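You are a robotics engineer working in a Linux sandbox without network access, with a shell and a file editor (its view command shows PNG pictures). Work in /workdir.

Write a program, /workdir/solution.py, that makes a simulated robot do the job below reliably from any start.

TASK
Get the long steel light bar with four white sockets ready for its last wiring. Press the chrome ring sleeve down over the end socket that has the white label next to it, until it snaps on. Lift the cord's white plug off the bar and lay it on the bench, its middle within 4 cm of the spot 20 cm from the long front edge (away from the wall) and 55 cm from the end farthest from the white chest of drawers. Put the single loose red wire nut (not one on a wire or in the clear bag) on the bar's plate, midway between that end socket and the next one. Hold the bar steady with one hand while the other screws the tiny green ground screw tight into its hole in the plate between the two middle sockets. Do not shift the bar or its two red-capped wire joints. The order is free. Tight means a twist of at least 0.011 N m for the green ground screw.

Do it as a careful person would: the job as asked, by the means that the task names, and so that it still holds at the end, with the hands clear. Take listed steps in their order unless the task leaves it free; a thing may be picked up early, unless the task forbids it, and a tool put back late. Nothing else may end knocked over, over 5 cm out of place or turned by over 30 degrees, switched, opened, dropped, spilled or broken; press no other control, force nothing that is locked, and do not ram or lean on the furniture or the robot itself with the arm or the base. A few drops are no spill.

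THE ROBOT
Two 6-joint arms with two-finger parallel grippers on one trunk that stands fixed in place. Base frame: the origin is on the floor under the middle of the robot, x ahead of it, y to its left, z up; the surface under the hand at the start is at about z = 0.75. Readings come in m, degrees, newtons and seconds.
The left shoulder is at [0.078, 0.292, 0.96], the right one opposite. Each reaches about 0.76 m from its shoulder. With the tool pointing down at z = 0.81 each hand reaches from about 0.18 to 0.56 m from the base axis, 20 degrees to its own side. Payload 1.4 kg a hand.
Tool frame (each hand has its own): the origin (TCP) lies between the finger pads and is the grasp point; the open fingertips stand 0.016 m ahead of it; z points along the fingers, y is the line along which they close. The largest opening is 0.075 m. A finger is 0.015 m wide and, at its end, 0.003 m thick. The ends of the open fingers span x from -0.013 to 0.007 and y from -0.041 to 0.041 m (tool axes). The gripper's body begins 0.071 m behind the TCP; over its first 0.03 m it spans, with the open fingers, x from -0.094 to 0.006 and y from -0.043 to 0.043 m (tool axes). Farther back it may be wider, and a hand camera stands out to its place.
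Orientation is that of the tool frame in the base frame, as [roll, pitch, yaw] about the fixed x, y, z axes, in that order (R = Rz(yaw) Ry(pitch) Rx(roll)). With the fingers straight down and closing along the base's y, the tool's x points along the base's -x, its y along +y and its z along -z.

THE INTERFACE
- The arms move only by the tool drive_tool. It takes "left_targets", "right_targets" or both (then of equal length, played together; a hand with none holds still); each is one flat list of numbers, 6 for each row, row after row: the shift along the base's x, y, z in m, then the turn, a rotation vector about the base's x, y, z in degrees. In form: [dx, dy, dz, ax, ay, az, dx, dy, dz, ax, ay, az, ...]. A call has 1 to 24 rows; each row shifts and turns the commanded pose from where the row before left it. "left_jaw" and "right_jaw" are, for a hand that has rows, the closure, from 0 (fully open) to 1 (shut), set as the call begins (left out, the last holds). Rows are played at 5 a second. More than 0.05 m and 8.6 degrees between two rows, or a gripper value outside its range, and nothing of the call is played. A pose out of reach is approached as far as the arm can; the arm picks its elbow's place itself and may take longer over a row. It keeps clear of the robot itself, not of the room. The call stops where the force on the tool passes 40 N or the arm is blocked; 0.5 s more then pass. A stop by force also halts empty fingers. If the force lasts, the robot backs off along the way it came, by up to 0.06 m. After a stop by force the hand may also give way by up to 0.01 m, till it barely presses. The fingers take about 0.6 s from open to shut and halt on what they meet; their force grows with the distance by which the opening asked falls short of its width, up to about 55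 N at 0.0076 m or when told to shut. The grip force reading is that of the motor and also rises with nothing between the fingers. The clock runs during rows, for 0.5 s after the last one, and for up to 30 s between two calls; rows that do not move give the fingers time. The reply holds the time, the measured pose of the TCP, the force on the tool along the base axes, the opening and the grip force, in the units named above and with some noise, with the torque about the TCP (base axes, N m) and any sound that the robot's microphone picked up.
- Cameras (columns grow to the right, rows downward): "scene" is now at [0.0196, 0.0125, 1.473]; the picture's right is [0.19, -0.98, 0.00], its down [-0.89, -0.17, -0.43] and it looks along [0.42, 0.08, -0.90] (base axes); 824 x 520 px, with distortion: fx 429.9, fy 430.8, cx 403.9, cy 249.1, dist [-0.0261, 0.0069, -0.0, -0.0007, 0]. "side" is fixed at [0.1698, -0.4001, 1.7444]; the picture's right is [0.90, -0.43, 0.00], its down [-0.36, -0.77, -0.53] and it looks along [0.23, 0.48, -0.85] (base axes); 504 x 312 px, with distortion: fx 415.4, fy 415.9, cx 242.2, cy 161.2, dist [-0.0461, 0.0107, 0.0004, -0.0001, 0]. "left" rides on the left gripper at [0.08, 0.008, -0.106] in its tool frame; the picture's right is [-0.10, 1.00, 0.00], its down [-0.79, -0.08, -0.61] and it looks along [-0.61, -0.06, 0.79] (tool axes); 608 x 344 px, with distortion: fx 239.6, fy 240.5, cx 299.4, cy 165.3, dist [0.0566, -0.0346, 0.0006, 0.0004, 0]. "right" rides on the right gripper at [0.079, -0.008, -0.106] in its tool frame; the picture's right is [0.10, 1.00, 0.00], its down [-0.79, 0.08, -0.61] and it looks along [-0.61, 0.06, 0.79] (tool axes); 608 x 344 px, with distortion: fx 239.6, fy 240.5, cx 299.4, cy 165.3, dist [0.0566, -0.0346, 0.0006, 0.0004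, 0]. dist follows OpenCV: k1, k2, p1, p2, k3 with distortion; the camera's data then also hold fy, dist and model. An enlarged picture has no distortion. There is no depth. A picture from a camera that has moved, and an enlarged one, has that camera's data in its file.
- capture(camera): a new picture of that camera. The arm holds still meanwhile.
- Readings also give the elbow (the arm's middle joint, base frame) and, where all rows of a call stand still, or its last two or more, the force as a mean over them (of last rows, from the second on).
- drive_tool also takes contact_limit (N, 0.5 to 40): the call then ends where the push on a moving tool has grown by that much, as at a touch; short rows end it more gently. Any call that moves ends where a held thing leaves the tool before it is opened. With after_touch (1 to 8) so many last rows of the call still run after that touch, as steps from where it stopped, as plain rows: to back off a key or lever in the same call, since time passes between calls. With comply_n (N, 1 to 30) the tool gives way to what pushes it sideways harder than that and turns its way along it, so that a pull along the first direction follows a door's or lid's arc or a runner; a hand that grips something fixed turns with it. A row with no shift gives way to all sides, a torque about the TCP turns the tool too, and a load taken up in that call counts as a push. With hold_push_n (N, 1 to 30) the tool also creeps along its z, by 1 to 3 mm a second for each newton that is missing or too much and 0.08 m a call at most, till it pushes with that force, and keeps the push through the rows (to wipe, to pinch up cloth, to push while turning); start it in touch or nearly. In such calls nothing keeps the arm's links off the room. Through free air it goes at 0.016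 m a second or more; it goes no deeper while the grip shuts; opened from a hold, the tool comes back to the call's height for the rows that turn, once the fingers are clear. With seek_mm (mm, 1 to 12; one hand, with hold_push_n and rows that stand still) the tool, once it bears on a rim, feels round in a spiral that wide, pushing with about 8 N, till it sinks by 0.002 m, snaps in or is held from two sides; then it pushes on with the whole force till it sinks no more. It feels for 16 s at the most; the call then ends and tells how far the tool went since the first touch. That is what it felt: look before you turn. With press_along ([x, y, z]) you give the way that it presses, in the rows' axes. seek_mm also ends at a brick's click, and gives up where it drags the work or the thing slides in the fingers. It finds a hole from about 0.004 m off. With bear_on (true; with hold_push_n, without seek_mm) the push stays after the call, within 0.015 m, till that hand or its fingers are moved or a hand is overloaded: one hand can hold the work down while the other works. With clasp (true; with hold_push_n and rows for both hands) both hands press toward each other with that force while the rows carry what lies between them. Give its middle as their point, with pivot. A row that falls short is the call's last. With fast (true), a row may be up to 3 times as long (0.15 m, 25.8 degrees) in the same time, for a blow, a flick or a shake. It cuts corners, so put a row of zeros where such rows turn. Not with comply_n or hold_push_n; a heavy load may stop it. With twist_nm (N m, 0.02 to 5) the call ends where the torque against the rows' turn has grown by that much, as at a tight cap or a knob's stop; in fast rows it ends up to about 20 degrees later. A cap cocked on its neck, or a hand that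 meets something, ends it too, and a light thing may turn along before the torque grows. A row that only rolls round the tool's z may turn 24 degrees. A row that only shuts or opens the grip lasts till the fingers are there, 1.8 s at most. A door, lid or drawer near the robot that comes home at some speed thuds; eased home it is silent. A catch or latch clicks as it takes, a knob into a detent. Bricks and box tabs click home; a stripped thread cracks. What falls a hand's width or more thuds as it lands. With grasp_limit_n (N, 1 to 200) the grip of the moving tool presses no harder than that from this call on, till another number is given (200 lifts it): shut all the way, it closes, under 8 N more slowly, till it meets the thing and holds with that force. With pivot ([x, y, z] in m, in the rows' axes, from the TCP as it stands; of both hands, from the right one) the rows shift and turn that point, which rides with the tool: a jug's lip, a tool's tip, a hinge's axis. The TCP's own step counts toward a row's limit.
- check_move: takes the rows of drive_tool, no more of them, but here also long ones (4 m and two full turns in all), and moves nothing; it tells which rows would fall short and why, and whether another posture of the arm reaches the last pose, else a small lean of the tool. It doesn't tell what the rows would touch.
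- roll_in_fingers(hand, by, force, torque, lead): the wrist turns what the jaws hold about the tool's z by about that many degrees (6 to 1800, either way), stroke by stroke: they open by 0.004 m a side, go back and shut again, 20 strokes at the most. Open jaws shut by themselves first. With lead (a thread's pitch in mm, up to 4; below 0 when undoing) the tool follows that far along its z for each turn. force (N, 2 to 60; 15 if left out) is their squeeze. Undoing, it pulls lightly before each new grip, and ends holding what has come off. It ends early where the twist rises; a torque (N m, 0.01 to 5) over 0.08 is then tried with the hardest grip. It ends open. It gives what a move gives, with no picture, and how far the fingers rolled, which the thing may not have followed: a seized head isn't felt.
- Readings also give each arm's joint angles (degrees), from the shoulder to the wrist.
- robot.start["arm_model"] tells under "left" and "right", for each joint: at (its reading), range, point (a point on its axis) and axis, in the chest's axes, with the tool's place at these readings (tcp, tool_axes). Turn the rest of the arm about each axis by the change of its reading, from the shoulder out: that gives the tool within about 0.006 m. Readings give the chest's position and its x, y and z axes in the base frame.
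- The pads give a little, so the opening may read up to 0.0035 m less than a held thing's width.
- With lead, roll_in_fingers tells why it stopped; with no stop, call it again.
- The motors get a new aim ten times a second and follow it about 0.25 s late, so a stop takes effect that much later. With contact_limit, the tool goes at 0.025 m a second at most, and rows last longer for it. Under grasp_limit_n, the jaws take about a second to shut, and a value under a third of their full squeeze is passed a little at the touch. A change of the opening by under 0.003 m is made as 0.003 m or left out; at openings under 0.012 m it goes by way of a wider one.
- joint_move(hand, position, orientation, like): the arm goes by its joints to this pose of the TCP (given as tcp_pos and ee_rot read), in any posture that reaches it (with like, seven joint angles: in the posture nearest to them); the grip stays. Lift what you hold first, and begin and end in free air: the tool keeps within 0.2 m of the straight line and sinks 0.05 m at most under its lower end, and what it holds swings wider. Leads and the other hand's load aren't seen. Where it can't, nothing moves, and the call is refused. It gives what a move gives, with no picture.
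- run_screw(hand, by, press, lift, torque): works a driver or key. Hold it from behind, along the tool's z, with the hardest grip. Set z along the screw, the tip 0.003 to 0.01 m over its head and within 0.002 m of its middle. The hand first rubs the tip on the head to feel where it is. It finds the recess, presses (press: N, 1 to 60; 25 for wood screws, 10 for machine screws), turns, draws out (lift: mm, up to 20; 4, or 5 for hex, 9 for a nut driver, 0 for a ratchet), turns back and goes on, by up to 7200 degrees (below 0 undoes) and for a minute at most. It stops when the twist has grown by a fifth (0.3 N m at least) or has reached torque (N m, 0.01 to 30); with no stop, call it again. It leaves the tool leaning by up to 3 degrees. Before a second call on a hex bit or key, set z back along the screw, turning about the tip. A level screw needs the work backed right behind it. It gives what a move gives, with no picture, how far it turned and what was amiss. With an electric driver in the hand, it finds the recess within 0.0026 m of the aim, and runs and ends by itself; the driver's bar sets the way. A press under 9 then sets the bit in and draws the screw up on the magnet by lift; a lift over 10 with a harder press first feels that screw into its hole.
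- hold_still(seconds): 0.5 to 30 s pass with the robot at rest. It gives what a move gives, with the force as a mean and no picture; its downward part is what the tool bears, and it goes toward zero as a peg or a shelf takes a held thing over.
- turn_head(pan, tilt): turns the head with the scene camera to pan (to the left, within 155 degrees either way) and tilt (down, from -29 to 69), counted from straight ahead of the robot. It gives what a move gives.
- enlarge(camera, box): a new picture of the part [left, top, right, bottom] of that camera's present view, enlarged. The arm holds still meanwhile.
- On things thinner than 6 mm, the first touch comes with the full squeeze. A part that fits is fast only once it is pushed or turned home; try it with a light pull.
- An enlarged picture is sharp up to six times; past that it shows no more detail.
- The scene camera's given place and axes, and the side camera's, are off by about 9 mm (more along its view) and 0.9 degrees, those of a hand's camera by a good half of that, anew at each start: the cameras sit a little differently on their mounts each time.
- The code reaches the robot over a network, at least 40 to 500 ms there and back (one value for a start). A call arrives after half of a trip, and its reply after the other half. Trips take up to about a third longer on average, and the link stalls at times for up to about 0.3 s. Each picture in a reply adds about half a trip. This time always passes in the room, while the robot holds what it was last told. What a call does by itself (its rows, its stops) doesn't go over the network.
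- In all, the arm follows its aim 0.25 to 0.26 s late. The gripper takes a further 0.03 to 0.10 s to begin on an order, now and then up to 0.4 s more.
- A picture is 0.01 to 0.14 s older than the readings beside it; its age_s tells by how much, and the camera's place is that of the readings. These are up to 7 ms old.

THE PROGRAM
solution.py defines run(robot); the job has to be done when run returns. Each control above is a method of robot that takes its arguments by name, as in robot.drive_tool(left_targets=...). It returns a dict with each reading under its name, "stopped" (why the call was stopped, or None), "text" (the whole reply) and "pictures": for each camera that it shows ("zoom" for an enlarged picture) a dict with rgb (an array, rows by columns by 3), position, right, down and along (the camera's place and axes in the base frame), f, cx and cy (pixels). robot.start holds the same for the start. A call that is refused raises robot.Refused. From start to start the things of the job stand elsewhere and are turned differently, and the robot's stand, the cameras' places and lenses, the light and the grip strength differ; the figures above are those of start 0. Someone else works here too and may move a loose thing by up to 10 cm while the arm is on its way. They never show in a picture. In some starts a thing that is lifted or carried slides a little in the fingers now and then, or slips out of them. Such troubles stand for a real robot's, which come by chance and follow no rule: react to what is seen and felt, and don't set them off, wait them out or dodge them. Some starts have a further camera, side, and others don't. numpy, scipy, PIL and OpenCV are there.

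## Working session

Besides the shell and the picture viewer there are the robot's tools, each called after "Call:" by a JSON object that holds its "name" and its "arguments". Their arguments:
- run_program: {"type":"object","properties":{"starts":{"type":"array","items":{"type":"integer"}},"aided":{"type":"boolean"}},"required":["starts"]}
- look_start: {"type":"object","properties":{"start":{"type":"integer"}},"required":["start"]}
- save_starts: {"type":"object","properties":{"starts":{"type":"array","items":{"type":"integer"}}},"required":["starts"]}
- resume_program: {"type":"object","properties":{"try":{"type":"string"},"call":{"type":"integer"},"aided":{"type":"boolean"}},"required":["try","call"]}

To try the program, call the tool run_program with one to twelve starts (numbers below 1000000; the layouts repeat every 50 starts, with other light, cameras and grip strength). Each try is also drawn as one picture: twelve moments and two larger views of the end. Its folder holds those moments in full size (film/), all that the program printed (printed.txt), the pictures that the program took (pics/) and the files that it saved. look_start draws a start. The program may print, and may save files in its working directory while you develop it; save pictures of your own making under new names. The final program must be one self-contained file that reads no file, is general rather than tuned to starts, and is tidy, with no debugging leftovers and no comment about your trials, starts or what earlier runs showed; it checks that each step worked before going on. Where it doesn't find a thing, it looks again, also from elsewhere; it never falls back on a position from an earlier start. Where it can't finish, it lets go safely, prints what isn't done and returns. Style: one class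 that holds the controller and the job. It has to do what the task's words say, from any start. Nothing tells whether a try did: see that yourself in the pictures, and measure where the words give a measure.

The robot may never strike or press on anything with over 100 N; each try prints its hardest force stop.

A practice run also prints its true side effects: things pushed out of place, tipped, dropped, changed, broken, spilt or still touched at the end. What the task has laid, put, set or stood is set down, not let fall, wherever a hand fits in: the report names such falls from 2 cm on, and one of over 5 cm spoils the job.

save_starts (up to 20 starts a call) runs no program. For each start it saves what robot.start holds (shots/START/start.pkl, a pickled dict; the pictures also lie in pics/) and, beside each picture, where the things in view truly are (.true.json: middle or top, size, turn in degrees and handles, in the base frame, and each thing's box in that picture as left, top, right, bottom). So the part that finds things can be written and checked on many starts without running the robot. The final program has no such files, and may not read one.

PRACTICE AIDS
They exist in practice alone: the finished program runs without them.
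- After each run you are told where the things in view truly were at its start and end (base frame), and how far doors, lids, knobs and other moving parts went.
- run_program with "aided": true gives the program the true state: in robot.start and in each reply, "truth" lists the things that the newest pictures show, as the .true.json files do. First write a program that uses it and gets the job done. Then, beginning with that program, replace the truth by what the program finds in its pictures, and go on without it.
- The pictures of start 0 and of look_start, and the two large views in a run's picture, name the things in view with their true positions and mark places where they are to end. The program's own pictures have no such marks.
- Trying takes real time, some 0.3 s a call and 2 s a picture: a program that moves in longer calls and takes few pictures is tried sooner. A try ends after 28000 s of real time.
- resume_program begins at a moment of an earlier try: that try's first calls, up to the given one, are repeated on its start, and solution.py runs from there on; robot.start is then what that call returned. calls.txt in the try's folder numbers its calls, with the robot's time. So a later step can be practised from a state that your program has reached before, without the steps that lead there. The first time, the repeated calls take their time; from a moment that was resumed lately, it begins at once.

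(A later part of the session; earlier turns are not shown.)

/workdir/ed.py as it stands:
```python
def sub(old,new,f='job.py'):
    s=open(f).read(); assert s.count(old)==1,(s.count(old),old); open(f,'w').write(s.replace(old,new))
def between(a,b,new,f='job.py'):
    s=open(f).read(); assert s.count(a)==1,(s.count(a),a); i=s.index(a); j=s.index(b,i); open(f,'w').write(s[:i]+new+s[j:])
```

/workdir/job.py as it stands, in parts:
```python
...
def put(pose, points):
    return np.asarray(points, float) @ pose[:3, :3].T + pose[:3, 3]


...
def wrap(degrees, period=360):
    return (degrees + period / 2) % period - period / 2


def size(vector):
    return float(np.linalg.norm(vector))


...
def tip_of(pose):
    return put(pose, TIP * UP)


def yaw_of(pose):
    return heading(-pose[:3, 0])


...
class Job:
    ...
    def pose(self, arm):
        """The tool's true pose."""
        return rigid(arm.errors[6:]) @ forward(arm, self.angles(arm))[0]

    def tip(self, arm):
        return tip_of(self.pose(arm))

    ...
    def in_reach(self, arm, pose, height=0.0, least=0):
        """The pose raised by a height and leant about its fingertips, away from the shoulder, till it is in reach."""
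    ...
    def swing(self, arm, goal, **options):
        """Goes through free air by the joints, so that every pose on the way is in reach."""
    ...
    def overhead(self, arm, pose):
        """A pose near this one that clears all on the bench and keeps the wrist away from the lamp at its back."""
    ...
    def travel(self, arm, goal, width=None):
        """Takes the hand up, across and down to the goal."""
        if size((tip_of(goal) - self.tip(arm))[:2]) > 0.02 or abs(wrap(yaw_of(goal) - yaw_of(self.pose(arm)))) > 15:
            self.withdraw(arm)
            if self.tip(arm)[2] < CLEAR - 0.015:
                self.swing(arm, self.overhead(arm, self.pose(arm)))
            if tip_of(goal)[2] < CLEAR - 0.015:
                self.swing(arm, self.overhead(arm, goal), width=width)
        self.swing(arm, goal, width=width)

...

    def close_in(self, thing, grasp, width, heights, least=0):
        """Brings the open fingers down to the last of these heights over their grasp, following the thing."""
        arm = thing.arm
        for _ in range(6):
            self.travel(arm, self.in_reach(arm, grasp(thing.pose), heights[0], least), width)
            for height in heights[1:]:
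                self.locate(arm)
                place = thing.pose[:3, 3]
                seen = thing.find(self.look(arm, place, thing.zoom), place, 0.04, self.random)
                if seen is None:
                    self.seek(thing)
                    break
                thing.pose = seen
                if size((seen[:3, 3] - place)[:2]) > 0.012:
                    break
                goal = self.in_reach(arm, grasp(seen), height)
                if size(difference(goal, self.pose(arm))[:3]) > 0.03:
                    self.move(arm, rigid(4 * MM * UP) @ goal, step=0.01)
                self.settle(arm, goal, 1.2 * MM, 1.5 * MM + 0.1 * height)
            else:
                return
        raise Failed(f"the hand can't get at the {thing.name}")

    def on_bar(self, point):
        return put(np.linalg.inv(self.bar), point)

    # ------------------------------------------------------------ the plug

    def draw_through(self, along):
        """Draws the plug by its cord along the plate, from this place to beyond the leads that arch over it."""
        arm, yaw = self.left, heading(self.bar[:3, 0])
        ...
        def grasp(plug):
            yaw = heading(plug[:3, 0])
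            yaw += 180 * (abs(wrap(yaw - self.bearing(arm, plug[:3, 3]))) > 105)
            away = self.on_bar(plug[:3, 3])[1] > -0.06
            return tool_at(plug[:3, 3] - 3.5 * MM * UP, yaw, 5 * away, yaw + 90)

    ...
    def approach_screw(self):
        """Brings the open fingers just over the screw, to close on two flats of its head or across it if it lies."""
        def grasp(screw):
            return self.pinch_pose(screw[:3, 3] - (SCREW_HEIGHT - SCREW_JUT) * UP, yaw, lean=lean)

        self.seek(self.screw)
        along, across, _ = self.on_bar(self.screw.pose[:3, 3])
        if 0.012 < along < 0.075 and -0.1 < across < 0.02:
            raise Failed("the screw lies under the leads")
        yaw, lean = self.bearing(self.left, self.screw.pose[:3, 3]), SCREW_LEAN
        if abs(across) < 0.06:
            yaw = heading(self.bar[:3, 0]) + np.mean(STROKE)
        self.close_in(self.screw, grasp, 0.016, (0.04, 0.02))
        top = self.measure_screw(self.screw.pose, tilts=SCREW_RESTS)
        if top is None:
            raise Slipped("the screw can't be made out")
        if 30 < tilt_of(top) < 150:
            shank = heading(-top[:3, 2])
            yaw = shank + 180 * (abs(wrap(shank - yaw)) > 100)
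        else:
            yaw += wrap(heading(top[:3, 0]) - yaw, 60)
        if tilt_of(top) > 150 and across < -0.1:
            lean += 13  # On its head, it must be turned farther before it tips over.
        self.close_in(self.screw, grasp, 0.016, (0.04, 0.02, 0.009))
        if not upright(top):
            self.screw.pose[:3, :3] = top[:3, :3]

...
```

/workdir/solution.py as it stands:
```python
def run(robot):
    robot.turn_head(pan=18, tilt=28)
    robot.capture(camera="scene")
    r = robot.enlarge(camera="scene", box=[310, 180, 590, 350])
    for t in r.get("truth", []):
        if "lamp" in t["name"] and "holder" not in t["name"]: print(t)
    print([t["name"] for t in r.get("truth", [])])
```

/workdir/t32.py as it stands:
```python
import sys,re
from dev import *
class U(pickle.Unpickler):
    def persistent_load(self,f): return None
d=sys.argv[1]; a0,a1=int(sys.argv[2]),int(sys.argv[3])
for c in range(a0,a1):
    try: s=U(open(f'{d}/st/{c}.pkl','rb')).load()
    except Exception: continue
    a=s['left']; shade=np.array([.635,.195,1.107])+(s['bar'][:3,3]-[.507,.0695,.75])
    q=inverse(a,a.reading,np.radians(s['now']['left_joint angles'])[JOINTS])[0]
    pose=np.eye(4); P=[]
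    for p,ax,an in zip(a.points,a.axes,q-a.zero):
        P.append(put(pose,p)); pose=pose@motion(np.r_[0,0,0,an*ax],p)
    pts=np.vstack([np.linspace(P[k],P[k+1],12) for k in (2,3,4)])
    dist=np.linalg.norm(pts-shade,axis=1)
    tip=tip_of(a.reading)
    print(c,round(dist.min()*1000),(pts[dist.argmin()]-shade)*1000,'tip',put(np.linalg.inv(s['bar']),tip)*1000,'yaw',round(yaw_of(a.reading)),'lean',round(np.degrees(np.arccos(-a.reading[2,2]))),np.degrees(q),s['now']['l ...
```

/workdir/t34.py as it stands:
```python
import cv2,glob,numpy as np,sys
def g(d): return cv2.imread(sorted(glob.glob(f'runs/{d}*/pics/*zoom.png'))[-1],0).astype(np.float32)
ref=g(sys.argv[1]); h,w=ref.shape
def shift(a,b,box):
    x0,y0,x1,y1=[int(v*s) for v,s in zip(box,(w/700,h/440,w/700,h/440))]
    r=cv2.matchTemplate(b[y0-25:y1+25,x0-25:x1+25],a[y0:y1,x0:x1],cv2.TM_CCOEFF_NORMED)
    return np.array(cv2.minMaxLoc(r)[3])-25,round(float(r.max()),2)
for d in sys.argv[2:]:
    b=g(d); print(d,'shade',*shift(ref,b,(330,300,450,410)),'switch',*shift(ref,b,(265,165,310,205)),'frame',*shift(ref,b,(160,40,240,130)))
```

Call:
{"name": "resume_program", "arguments": {"try": "065_start3244", "call": 165}}

```text
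start 3244: the program ran to its end; ended at 326 s after 3 calls; force stops 0; side effects: light bar is still touched; ground screw is still touched; picture: runs/072_start3244/film.png
truly, at the start (base frame, m): fourth lampholder middle [0.529, -0.197, 0.767], turned to 0.0 degrees (shut -2.0, open 2.0); extension cord plug middle [0.506, -0.088, 0.76], turned -121.0 degrees; bench top top [0.46, -0.16, 0.75], turned -90.0 degrees; spare wire nut middle [0.35, -0.142, 0.762], turned 99.0 degrees; light bar last gap top [0.514, -0.126, 0.752], turned -84.0 degrees; vanity light bar middle [0.507, 0.019, 0.76], turned -84.0 degrees; wire nut middle [0.418, -0.006, 0.757], turned -152.0 degrees; wire nut middle [0.428, 0.018, 0.757], turned -127.0 degrees; white wire splice middle [0.423, -0.015, 0.757], turned -152.0 degrees; split cord end middle [0.438, -0.112, 0.752], turned -90.0 degrees; extension cord middle [0.442, -0.112, 0.754]; neutral cord tail middle [0.431, -0.065, 0.753]; live cord tail middle [0.447, -0.049, 0.753]; second lampholder middle [0.499, 0.092, 0.767], turned to 0.0 degrees (shut -2.0, open 2.0); white lead middle [0.494, -0.034, 0.78]; black lead middle [0.501, -0.038, 0.784]
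truly, at the end (base frame, m): fourth lampholder middle [0.528, -0.197, 0.767], turned to 0.0 degrees (shut -2.0, open 2.0); extension cord plug middle [0.308, 0.15, 0.758], turned 143.0 degrees; bench top top [0.46, -0.16, 0.75], turned -90.0 degrees; spare wire nut middle [0.35, -0.142, 0.762], turned 99.0 degrees; light bar last gap top [0.513, -0.126, 0.752], turned -84.0 degrees; vanity light bar middle [0.506, 0.019, 0.76], turned -84.0 degrees; green ground screw middle [0.492, 0.042, 0.769], turned -24.0 degrees; second lampholder middle [0.499, 0.091, 0.767], turned to 0.0 degrees (shut -2.0, open 2.0); split cord end middle [0.438, -0.112, 0.752], turned -90.0 degrees; wire nut middle [0.427, 0.019, 0.757], turned -128.0 degrees; white lead middle [0.493, -0.034, 0.78]; black lead middle [0.5, -0.038, 0.784]; wire nut middle [0.418, -0.005, 0.757], turned -153.0 degrees; third lampholder middle [0.513, -0.053, 0.767], turned to 0.0 degrees (shut -2.0, open 2.0); live cord tail middle [0.446, -0.049, 0.752]; extension cord middle [0.418, -0.075, 0.754]
truly, parts that move: fourth lampholder turns from -2 (shut) to 2 (open) degrees: 0 at the start, 0 to 0 on the way, 0 at the end; second lampholder turns from -2 (shut) to 2 (open) degrees: 0 at the start, 0 to 0 on the way, 0 at the end; first lampholder turns from -2 (shut) to 2 (open) degrees: 0 at the start, 0 to 0 on the way, 0 at the end; third lampholder turns from -2 (shut) to 2 (open) degrees: 0 at the start, 0 to 0 on the way, 0 at the end
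[]
```

```bash
cd /workdir && python3 t34.py 071 070 069 072; python3 t32.py runs/065_start3244 93 101 | cut -c1-110;  python3 t32.py runs/065_start3244 154 166 | cut -c1-110
```

```text
070 shade [ 0 -7] 0.88 switch [-3 -1] 0.74 frame [-4  2] 0.99
069 shade [  4 -10] 0.87 switch [ 4 -7] 0.73 frame [-1 -1] 0.98
072 shade [  0 -11] 0.89 switch [ 3 -9] 0.72 frame [-2 -2] 0.98
93 377 [-224.7  301.    26.3] tip [-410.1 -130.   203.4] yaw 28 lean 2 [-24.7  15.1  90.2  76.3  91.4   2.9] [
94 377 [-224.7  301.    26.3] tip [-410.1 -130.   203.4] yaw 28 lean 2 [-24.7  15.1  90.2  76.3  91.4   2.9] [
95 143 [-134.8   25.   -40.5] tip [-151.4    7.8  116. ] yaw -15 lean 24 [15.2 27.7 93.5 35.3 90.   0.2] [0.7,
96 122 [-77.    8.2 -94.1] tip [-118.2   89.1   38.6] yaw -15 lean 23 [15.3 53.7 67.2 36.  90.2  0. ] [-6.3, 1
97 122 [-77.    8.2 -94.1] tip [-118.2   89.1   38.6] yaw -15 lean 23 [15.3 53.7 67.2 36.  90.2  0. ] [-6.3, 1
98 122 [-77.    8.2 -94.1] tip [-118.2   89.1   38.6] yaw -15 lean 23 [15.3 53.7 67.2 36.  90.2  0. ] [-6.3, 1
99 127 [-80.5  11.7 -97.5] tip [-120.3   91.2   30.4] yaw -15 lean 23 [15.  54.8 67.1 35.2 90.2 -0.3] [-2.9, 0
100 129 [ -80.    12.3 -100.4] tip [-121.    92.8   27.6] yaw -16 lean 23 [14.9 55.2 67.2 34.6 90.2 -0.6] [-1.
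154 149 [ -91.2   27.9 -114.4] tip [-127.6   90.     3.8] yaw -31 lean 23 [ 13.5  56.7  69.8  31.3  83.9 -16.4
155 149 [ -91.3   27.8 -114.2] tip [-128.1   89.2    3.7] yaw -31 lean 23 [ 13.5  56.7  69.9  31.5  84.  -16.3
156 148 [ -91.1   28.  -113.3] tip [-128.9   87.4    4.3] yaw -31 lean 22 [ 13.5  56.6  69.7  32.3  84.  -16.4
157 147 [ -90.4   28.3 -111.8] tip [-128.9   87.3    5.8] yaw -31 lean 22 [ 13.5  56.6  69.3  32.8  83.8 -16.4
158 143 [ -89.3   27.6 -108.6] tip [-128.6   87.6    8.9] yaw -31 lean 22 [ 13.5  56.6  68.5  33.8  83.9 -16.4
159 139 [ -87.6   27.3 -103.9] tip [-127.8   89.6   13.6] yaw -31 lean 22 [ 13.5  56.6  67.4  34.8  83.9 -16.4
160 127 [-76.5  24.7 -98.9] tip [-127.1   92.3   34.4] yaw -31 lean 24 [ 13.5  53.2  69.5  33.9  83.9 -16.4] [
161 165 [-113.6 -105.   -57.2] tip [-10.4  74.3  46.4] yaw 9 lean 25 [ 28.6  68.6  36.7  55.2 106.2  34.9] [-7
162 224 [-163.1 -131.9  -78.3] tip [-16.7  -3.8  21. ] yaw 34 lean 24 [ 34.1  59.1  60.1  54.5 113.4  67.5] [3
163 224 [-163.1 -131.9  -78.3] tip [-16.7  -3.8  21. ] yaw 34 lean 24 [ 34.1  59.1  60.1  54.5 113.4  67.5] [3
164 227 [-166.5 -132.4  -78.7] tip [-13.1  -3.8  20.8] yaw 34 lean 24 [ 34.4  58.4  61.5  52.8 113.3  67.8] [9
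165 227 [-166.5 -132.4  -78.7] tip [-13.1  -3.8  20.8] yaw 34 lean 24 [ 34.4  58.4  61.5  52.8 113.3  67.8] [9
```

```bash
cd /workdir && for d in runs/065_start*; do echo -n "${d:14} "; awk '/^> approach_screw/{p=1} /^> pick_screw/{p=0} p&&/locate#/{ f=($3=="FAILED"); printf "%s%s/%s z%s | ", f?"F":"", $(3+f), $(4+f), $(NF-1)}' $d/log.txt; echo; done
```

```text
2606 79/0.71 z45.1] | 200/0.61 z48.2] | 168/0.56 z22.3] | 
2708 97/0.62 z46.4] | 204/0.6 z46.3] | 182/0.55 z26.3] | 
2823 95/0.7 z] | 212/0.63 z46.3] | 198/0.6 z25.2] | 
2934 87/0.73 z43.9] | 217/0.68 z47.5] | 191/0.62 z27.7] | 
3045 92/0.69 z] | 231/0.64 z47.1] | 210/0.64 z22.9] | 
3146 112/0.64 z46.8] | 175/0.53 z47.2] | 164/0.5 z25.3] | 
3244 100/0.59 z39.8] | 206/0.64 z49.2] | 186/0.59 z25.9] | 
3347 120/0.66 z45.4] | 216/0.62 z48.4] | 206/0.63 z26.9] | 
3448 92/0.59 z38.4] | 184/0.56 z46.8] | 181/0.55 z23.2] | 
3549 135/0.67 z] | 177/0.55 z35.2] | 178/0.55 z24.4] | 
3600 93/0.6 z42.8] | 176/0.54 z44.9] | 166/0.6 z26.4] | 
3701 109/0.61 z41.9] | 227/0.59 z51.1] | 194/0.6 z25.3] | 
```

```bash
cd /workdir && python3 - <<'E'
from ed import *
sub('''        if size((tip_of(goal) - self.tip(arm))[:2]) > 0.02 or abs(wrap(yaw_of(goal) - yaw_of(self.pose(arm)))) > 15:''',
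'''        if size((tip_of(goal) - self.tip(arm))[:2]) > 0.02 or abs(wrap(yaw_of(goal) - yaw_of(self.pose(arm)))) > 35:''')
sub('''                self.swing(arm, self.overhead(arm, goal), width=width)
''','''                above = self.overhead(arm, goal)
                self.swing(arm, above, width=width)
                if self.under_lamp(tip_of(goal)):
                    self.swing(arm, self.in_reach(arm, above, -0.05))
''')
sub('''    def close_in(self, thing, grasp, width, heights, least=0):''','''    def close_in(self, thing, grasp, width, heights):''')
sub('''grasp(thing.pose), heights[0], least), width)''','''grasp(thing.pose), heights[0]), width)''')
sub('''        return put(np.linalg.inv(self.bar), point)
''','''        return put(np.linalg.inv(self.bar), point)

    def under_lamp(self, point):
        """Whether the point lies behind the bar, where the wrist has to stay low."""
        return self.on_bar(point)[1] > 0.06
''')
sub('''        self.close_in(self.screw, grasp, 0.016, (0.04, 0.02))
''','''        height = 0.03 if self.under_lamp(self.screw.pose[:3, 3]) else 0.04
        self.close_in(self.screw, grasp, 0.016, (height, 0.02))
''')
sub('''(0.04, 0.02, 0.009))''','''(height, 0.02, 0.009))''')
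E
python3 -c "import job" && cp job.py solution.py && cp job.py job_v10.py
```

```text
(no output)
```

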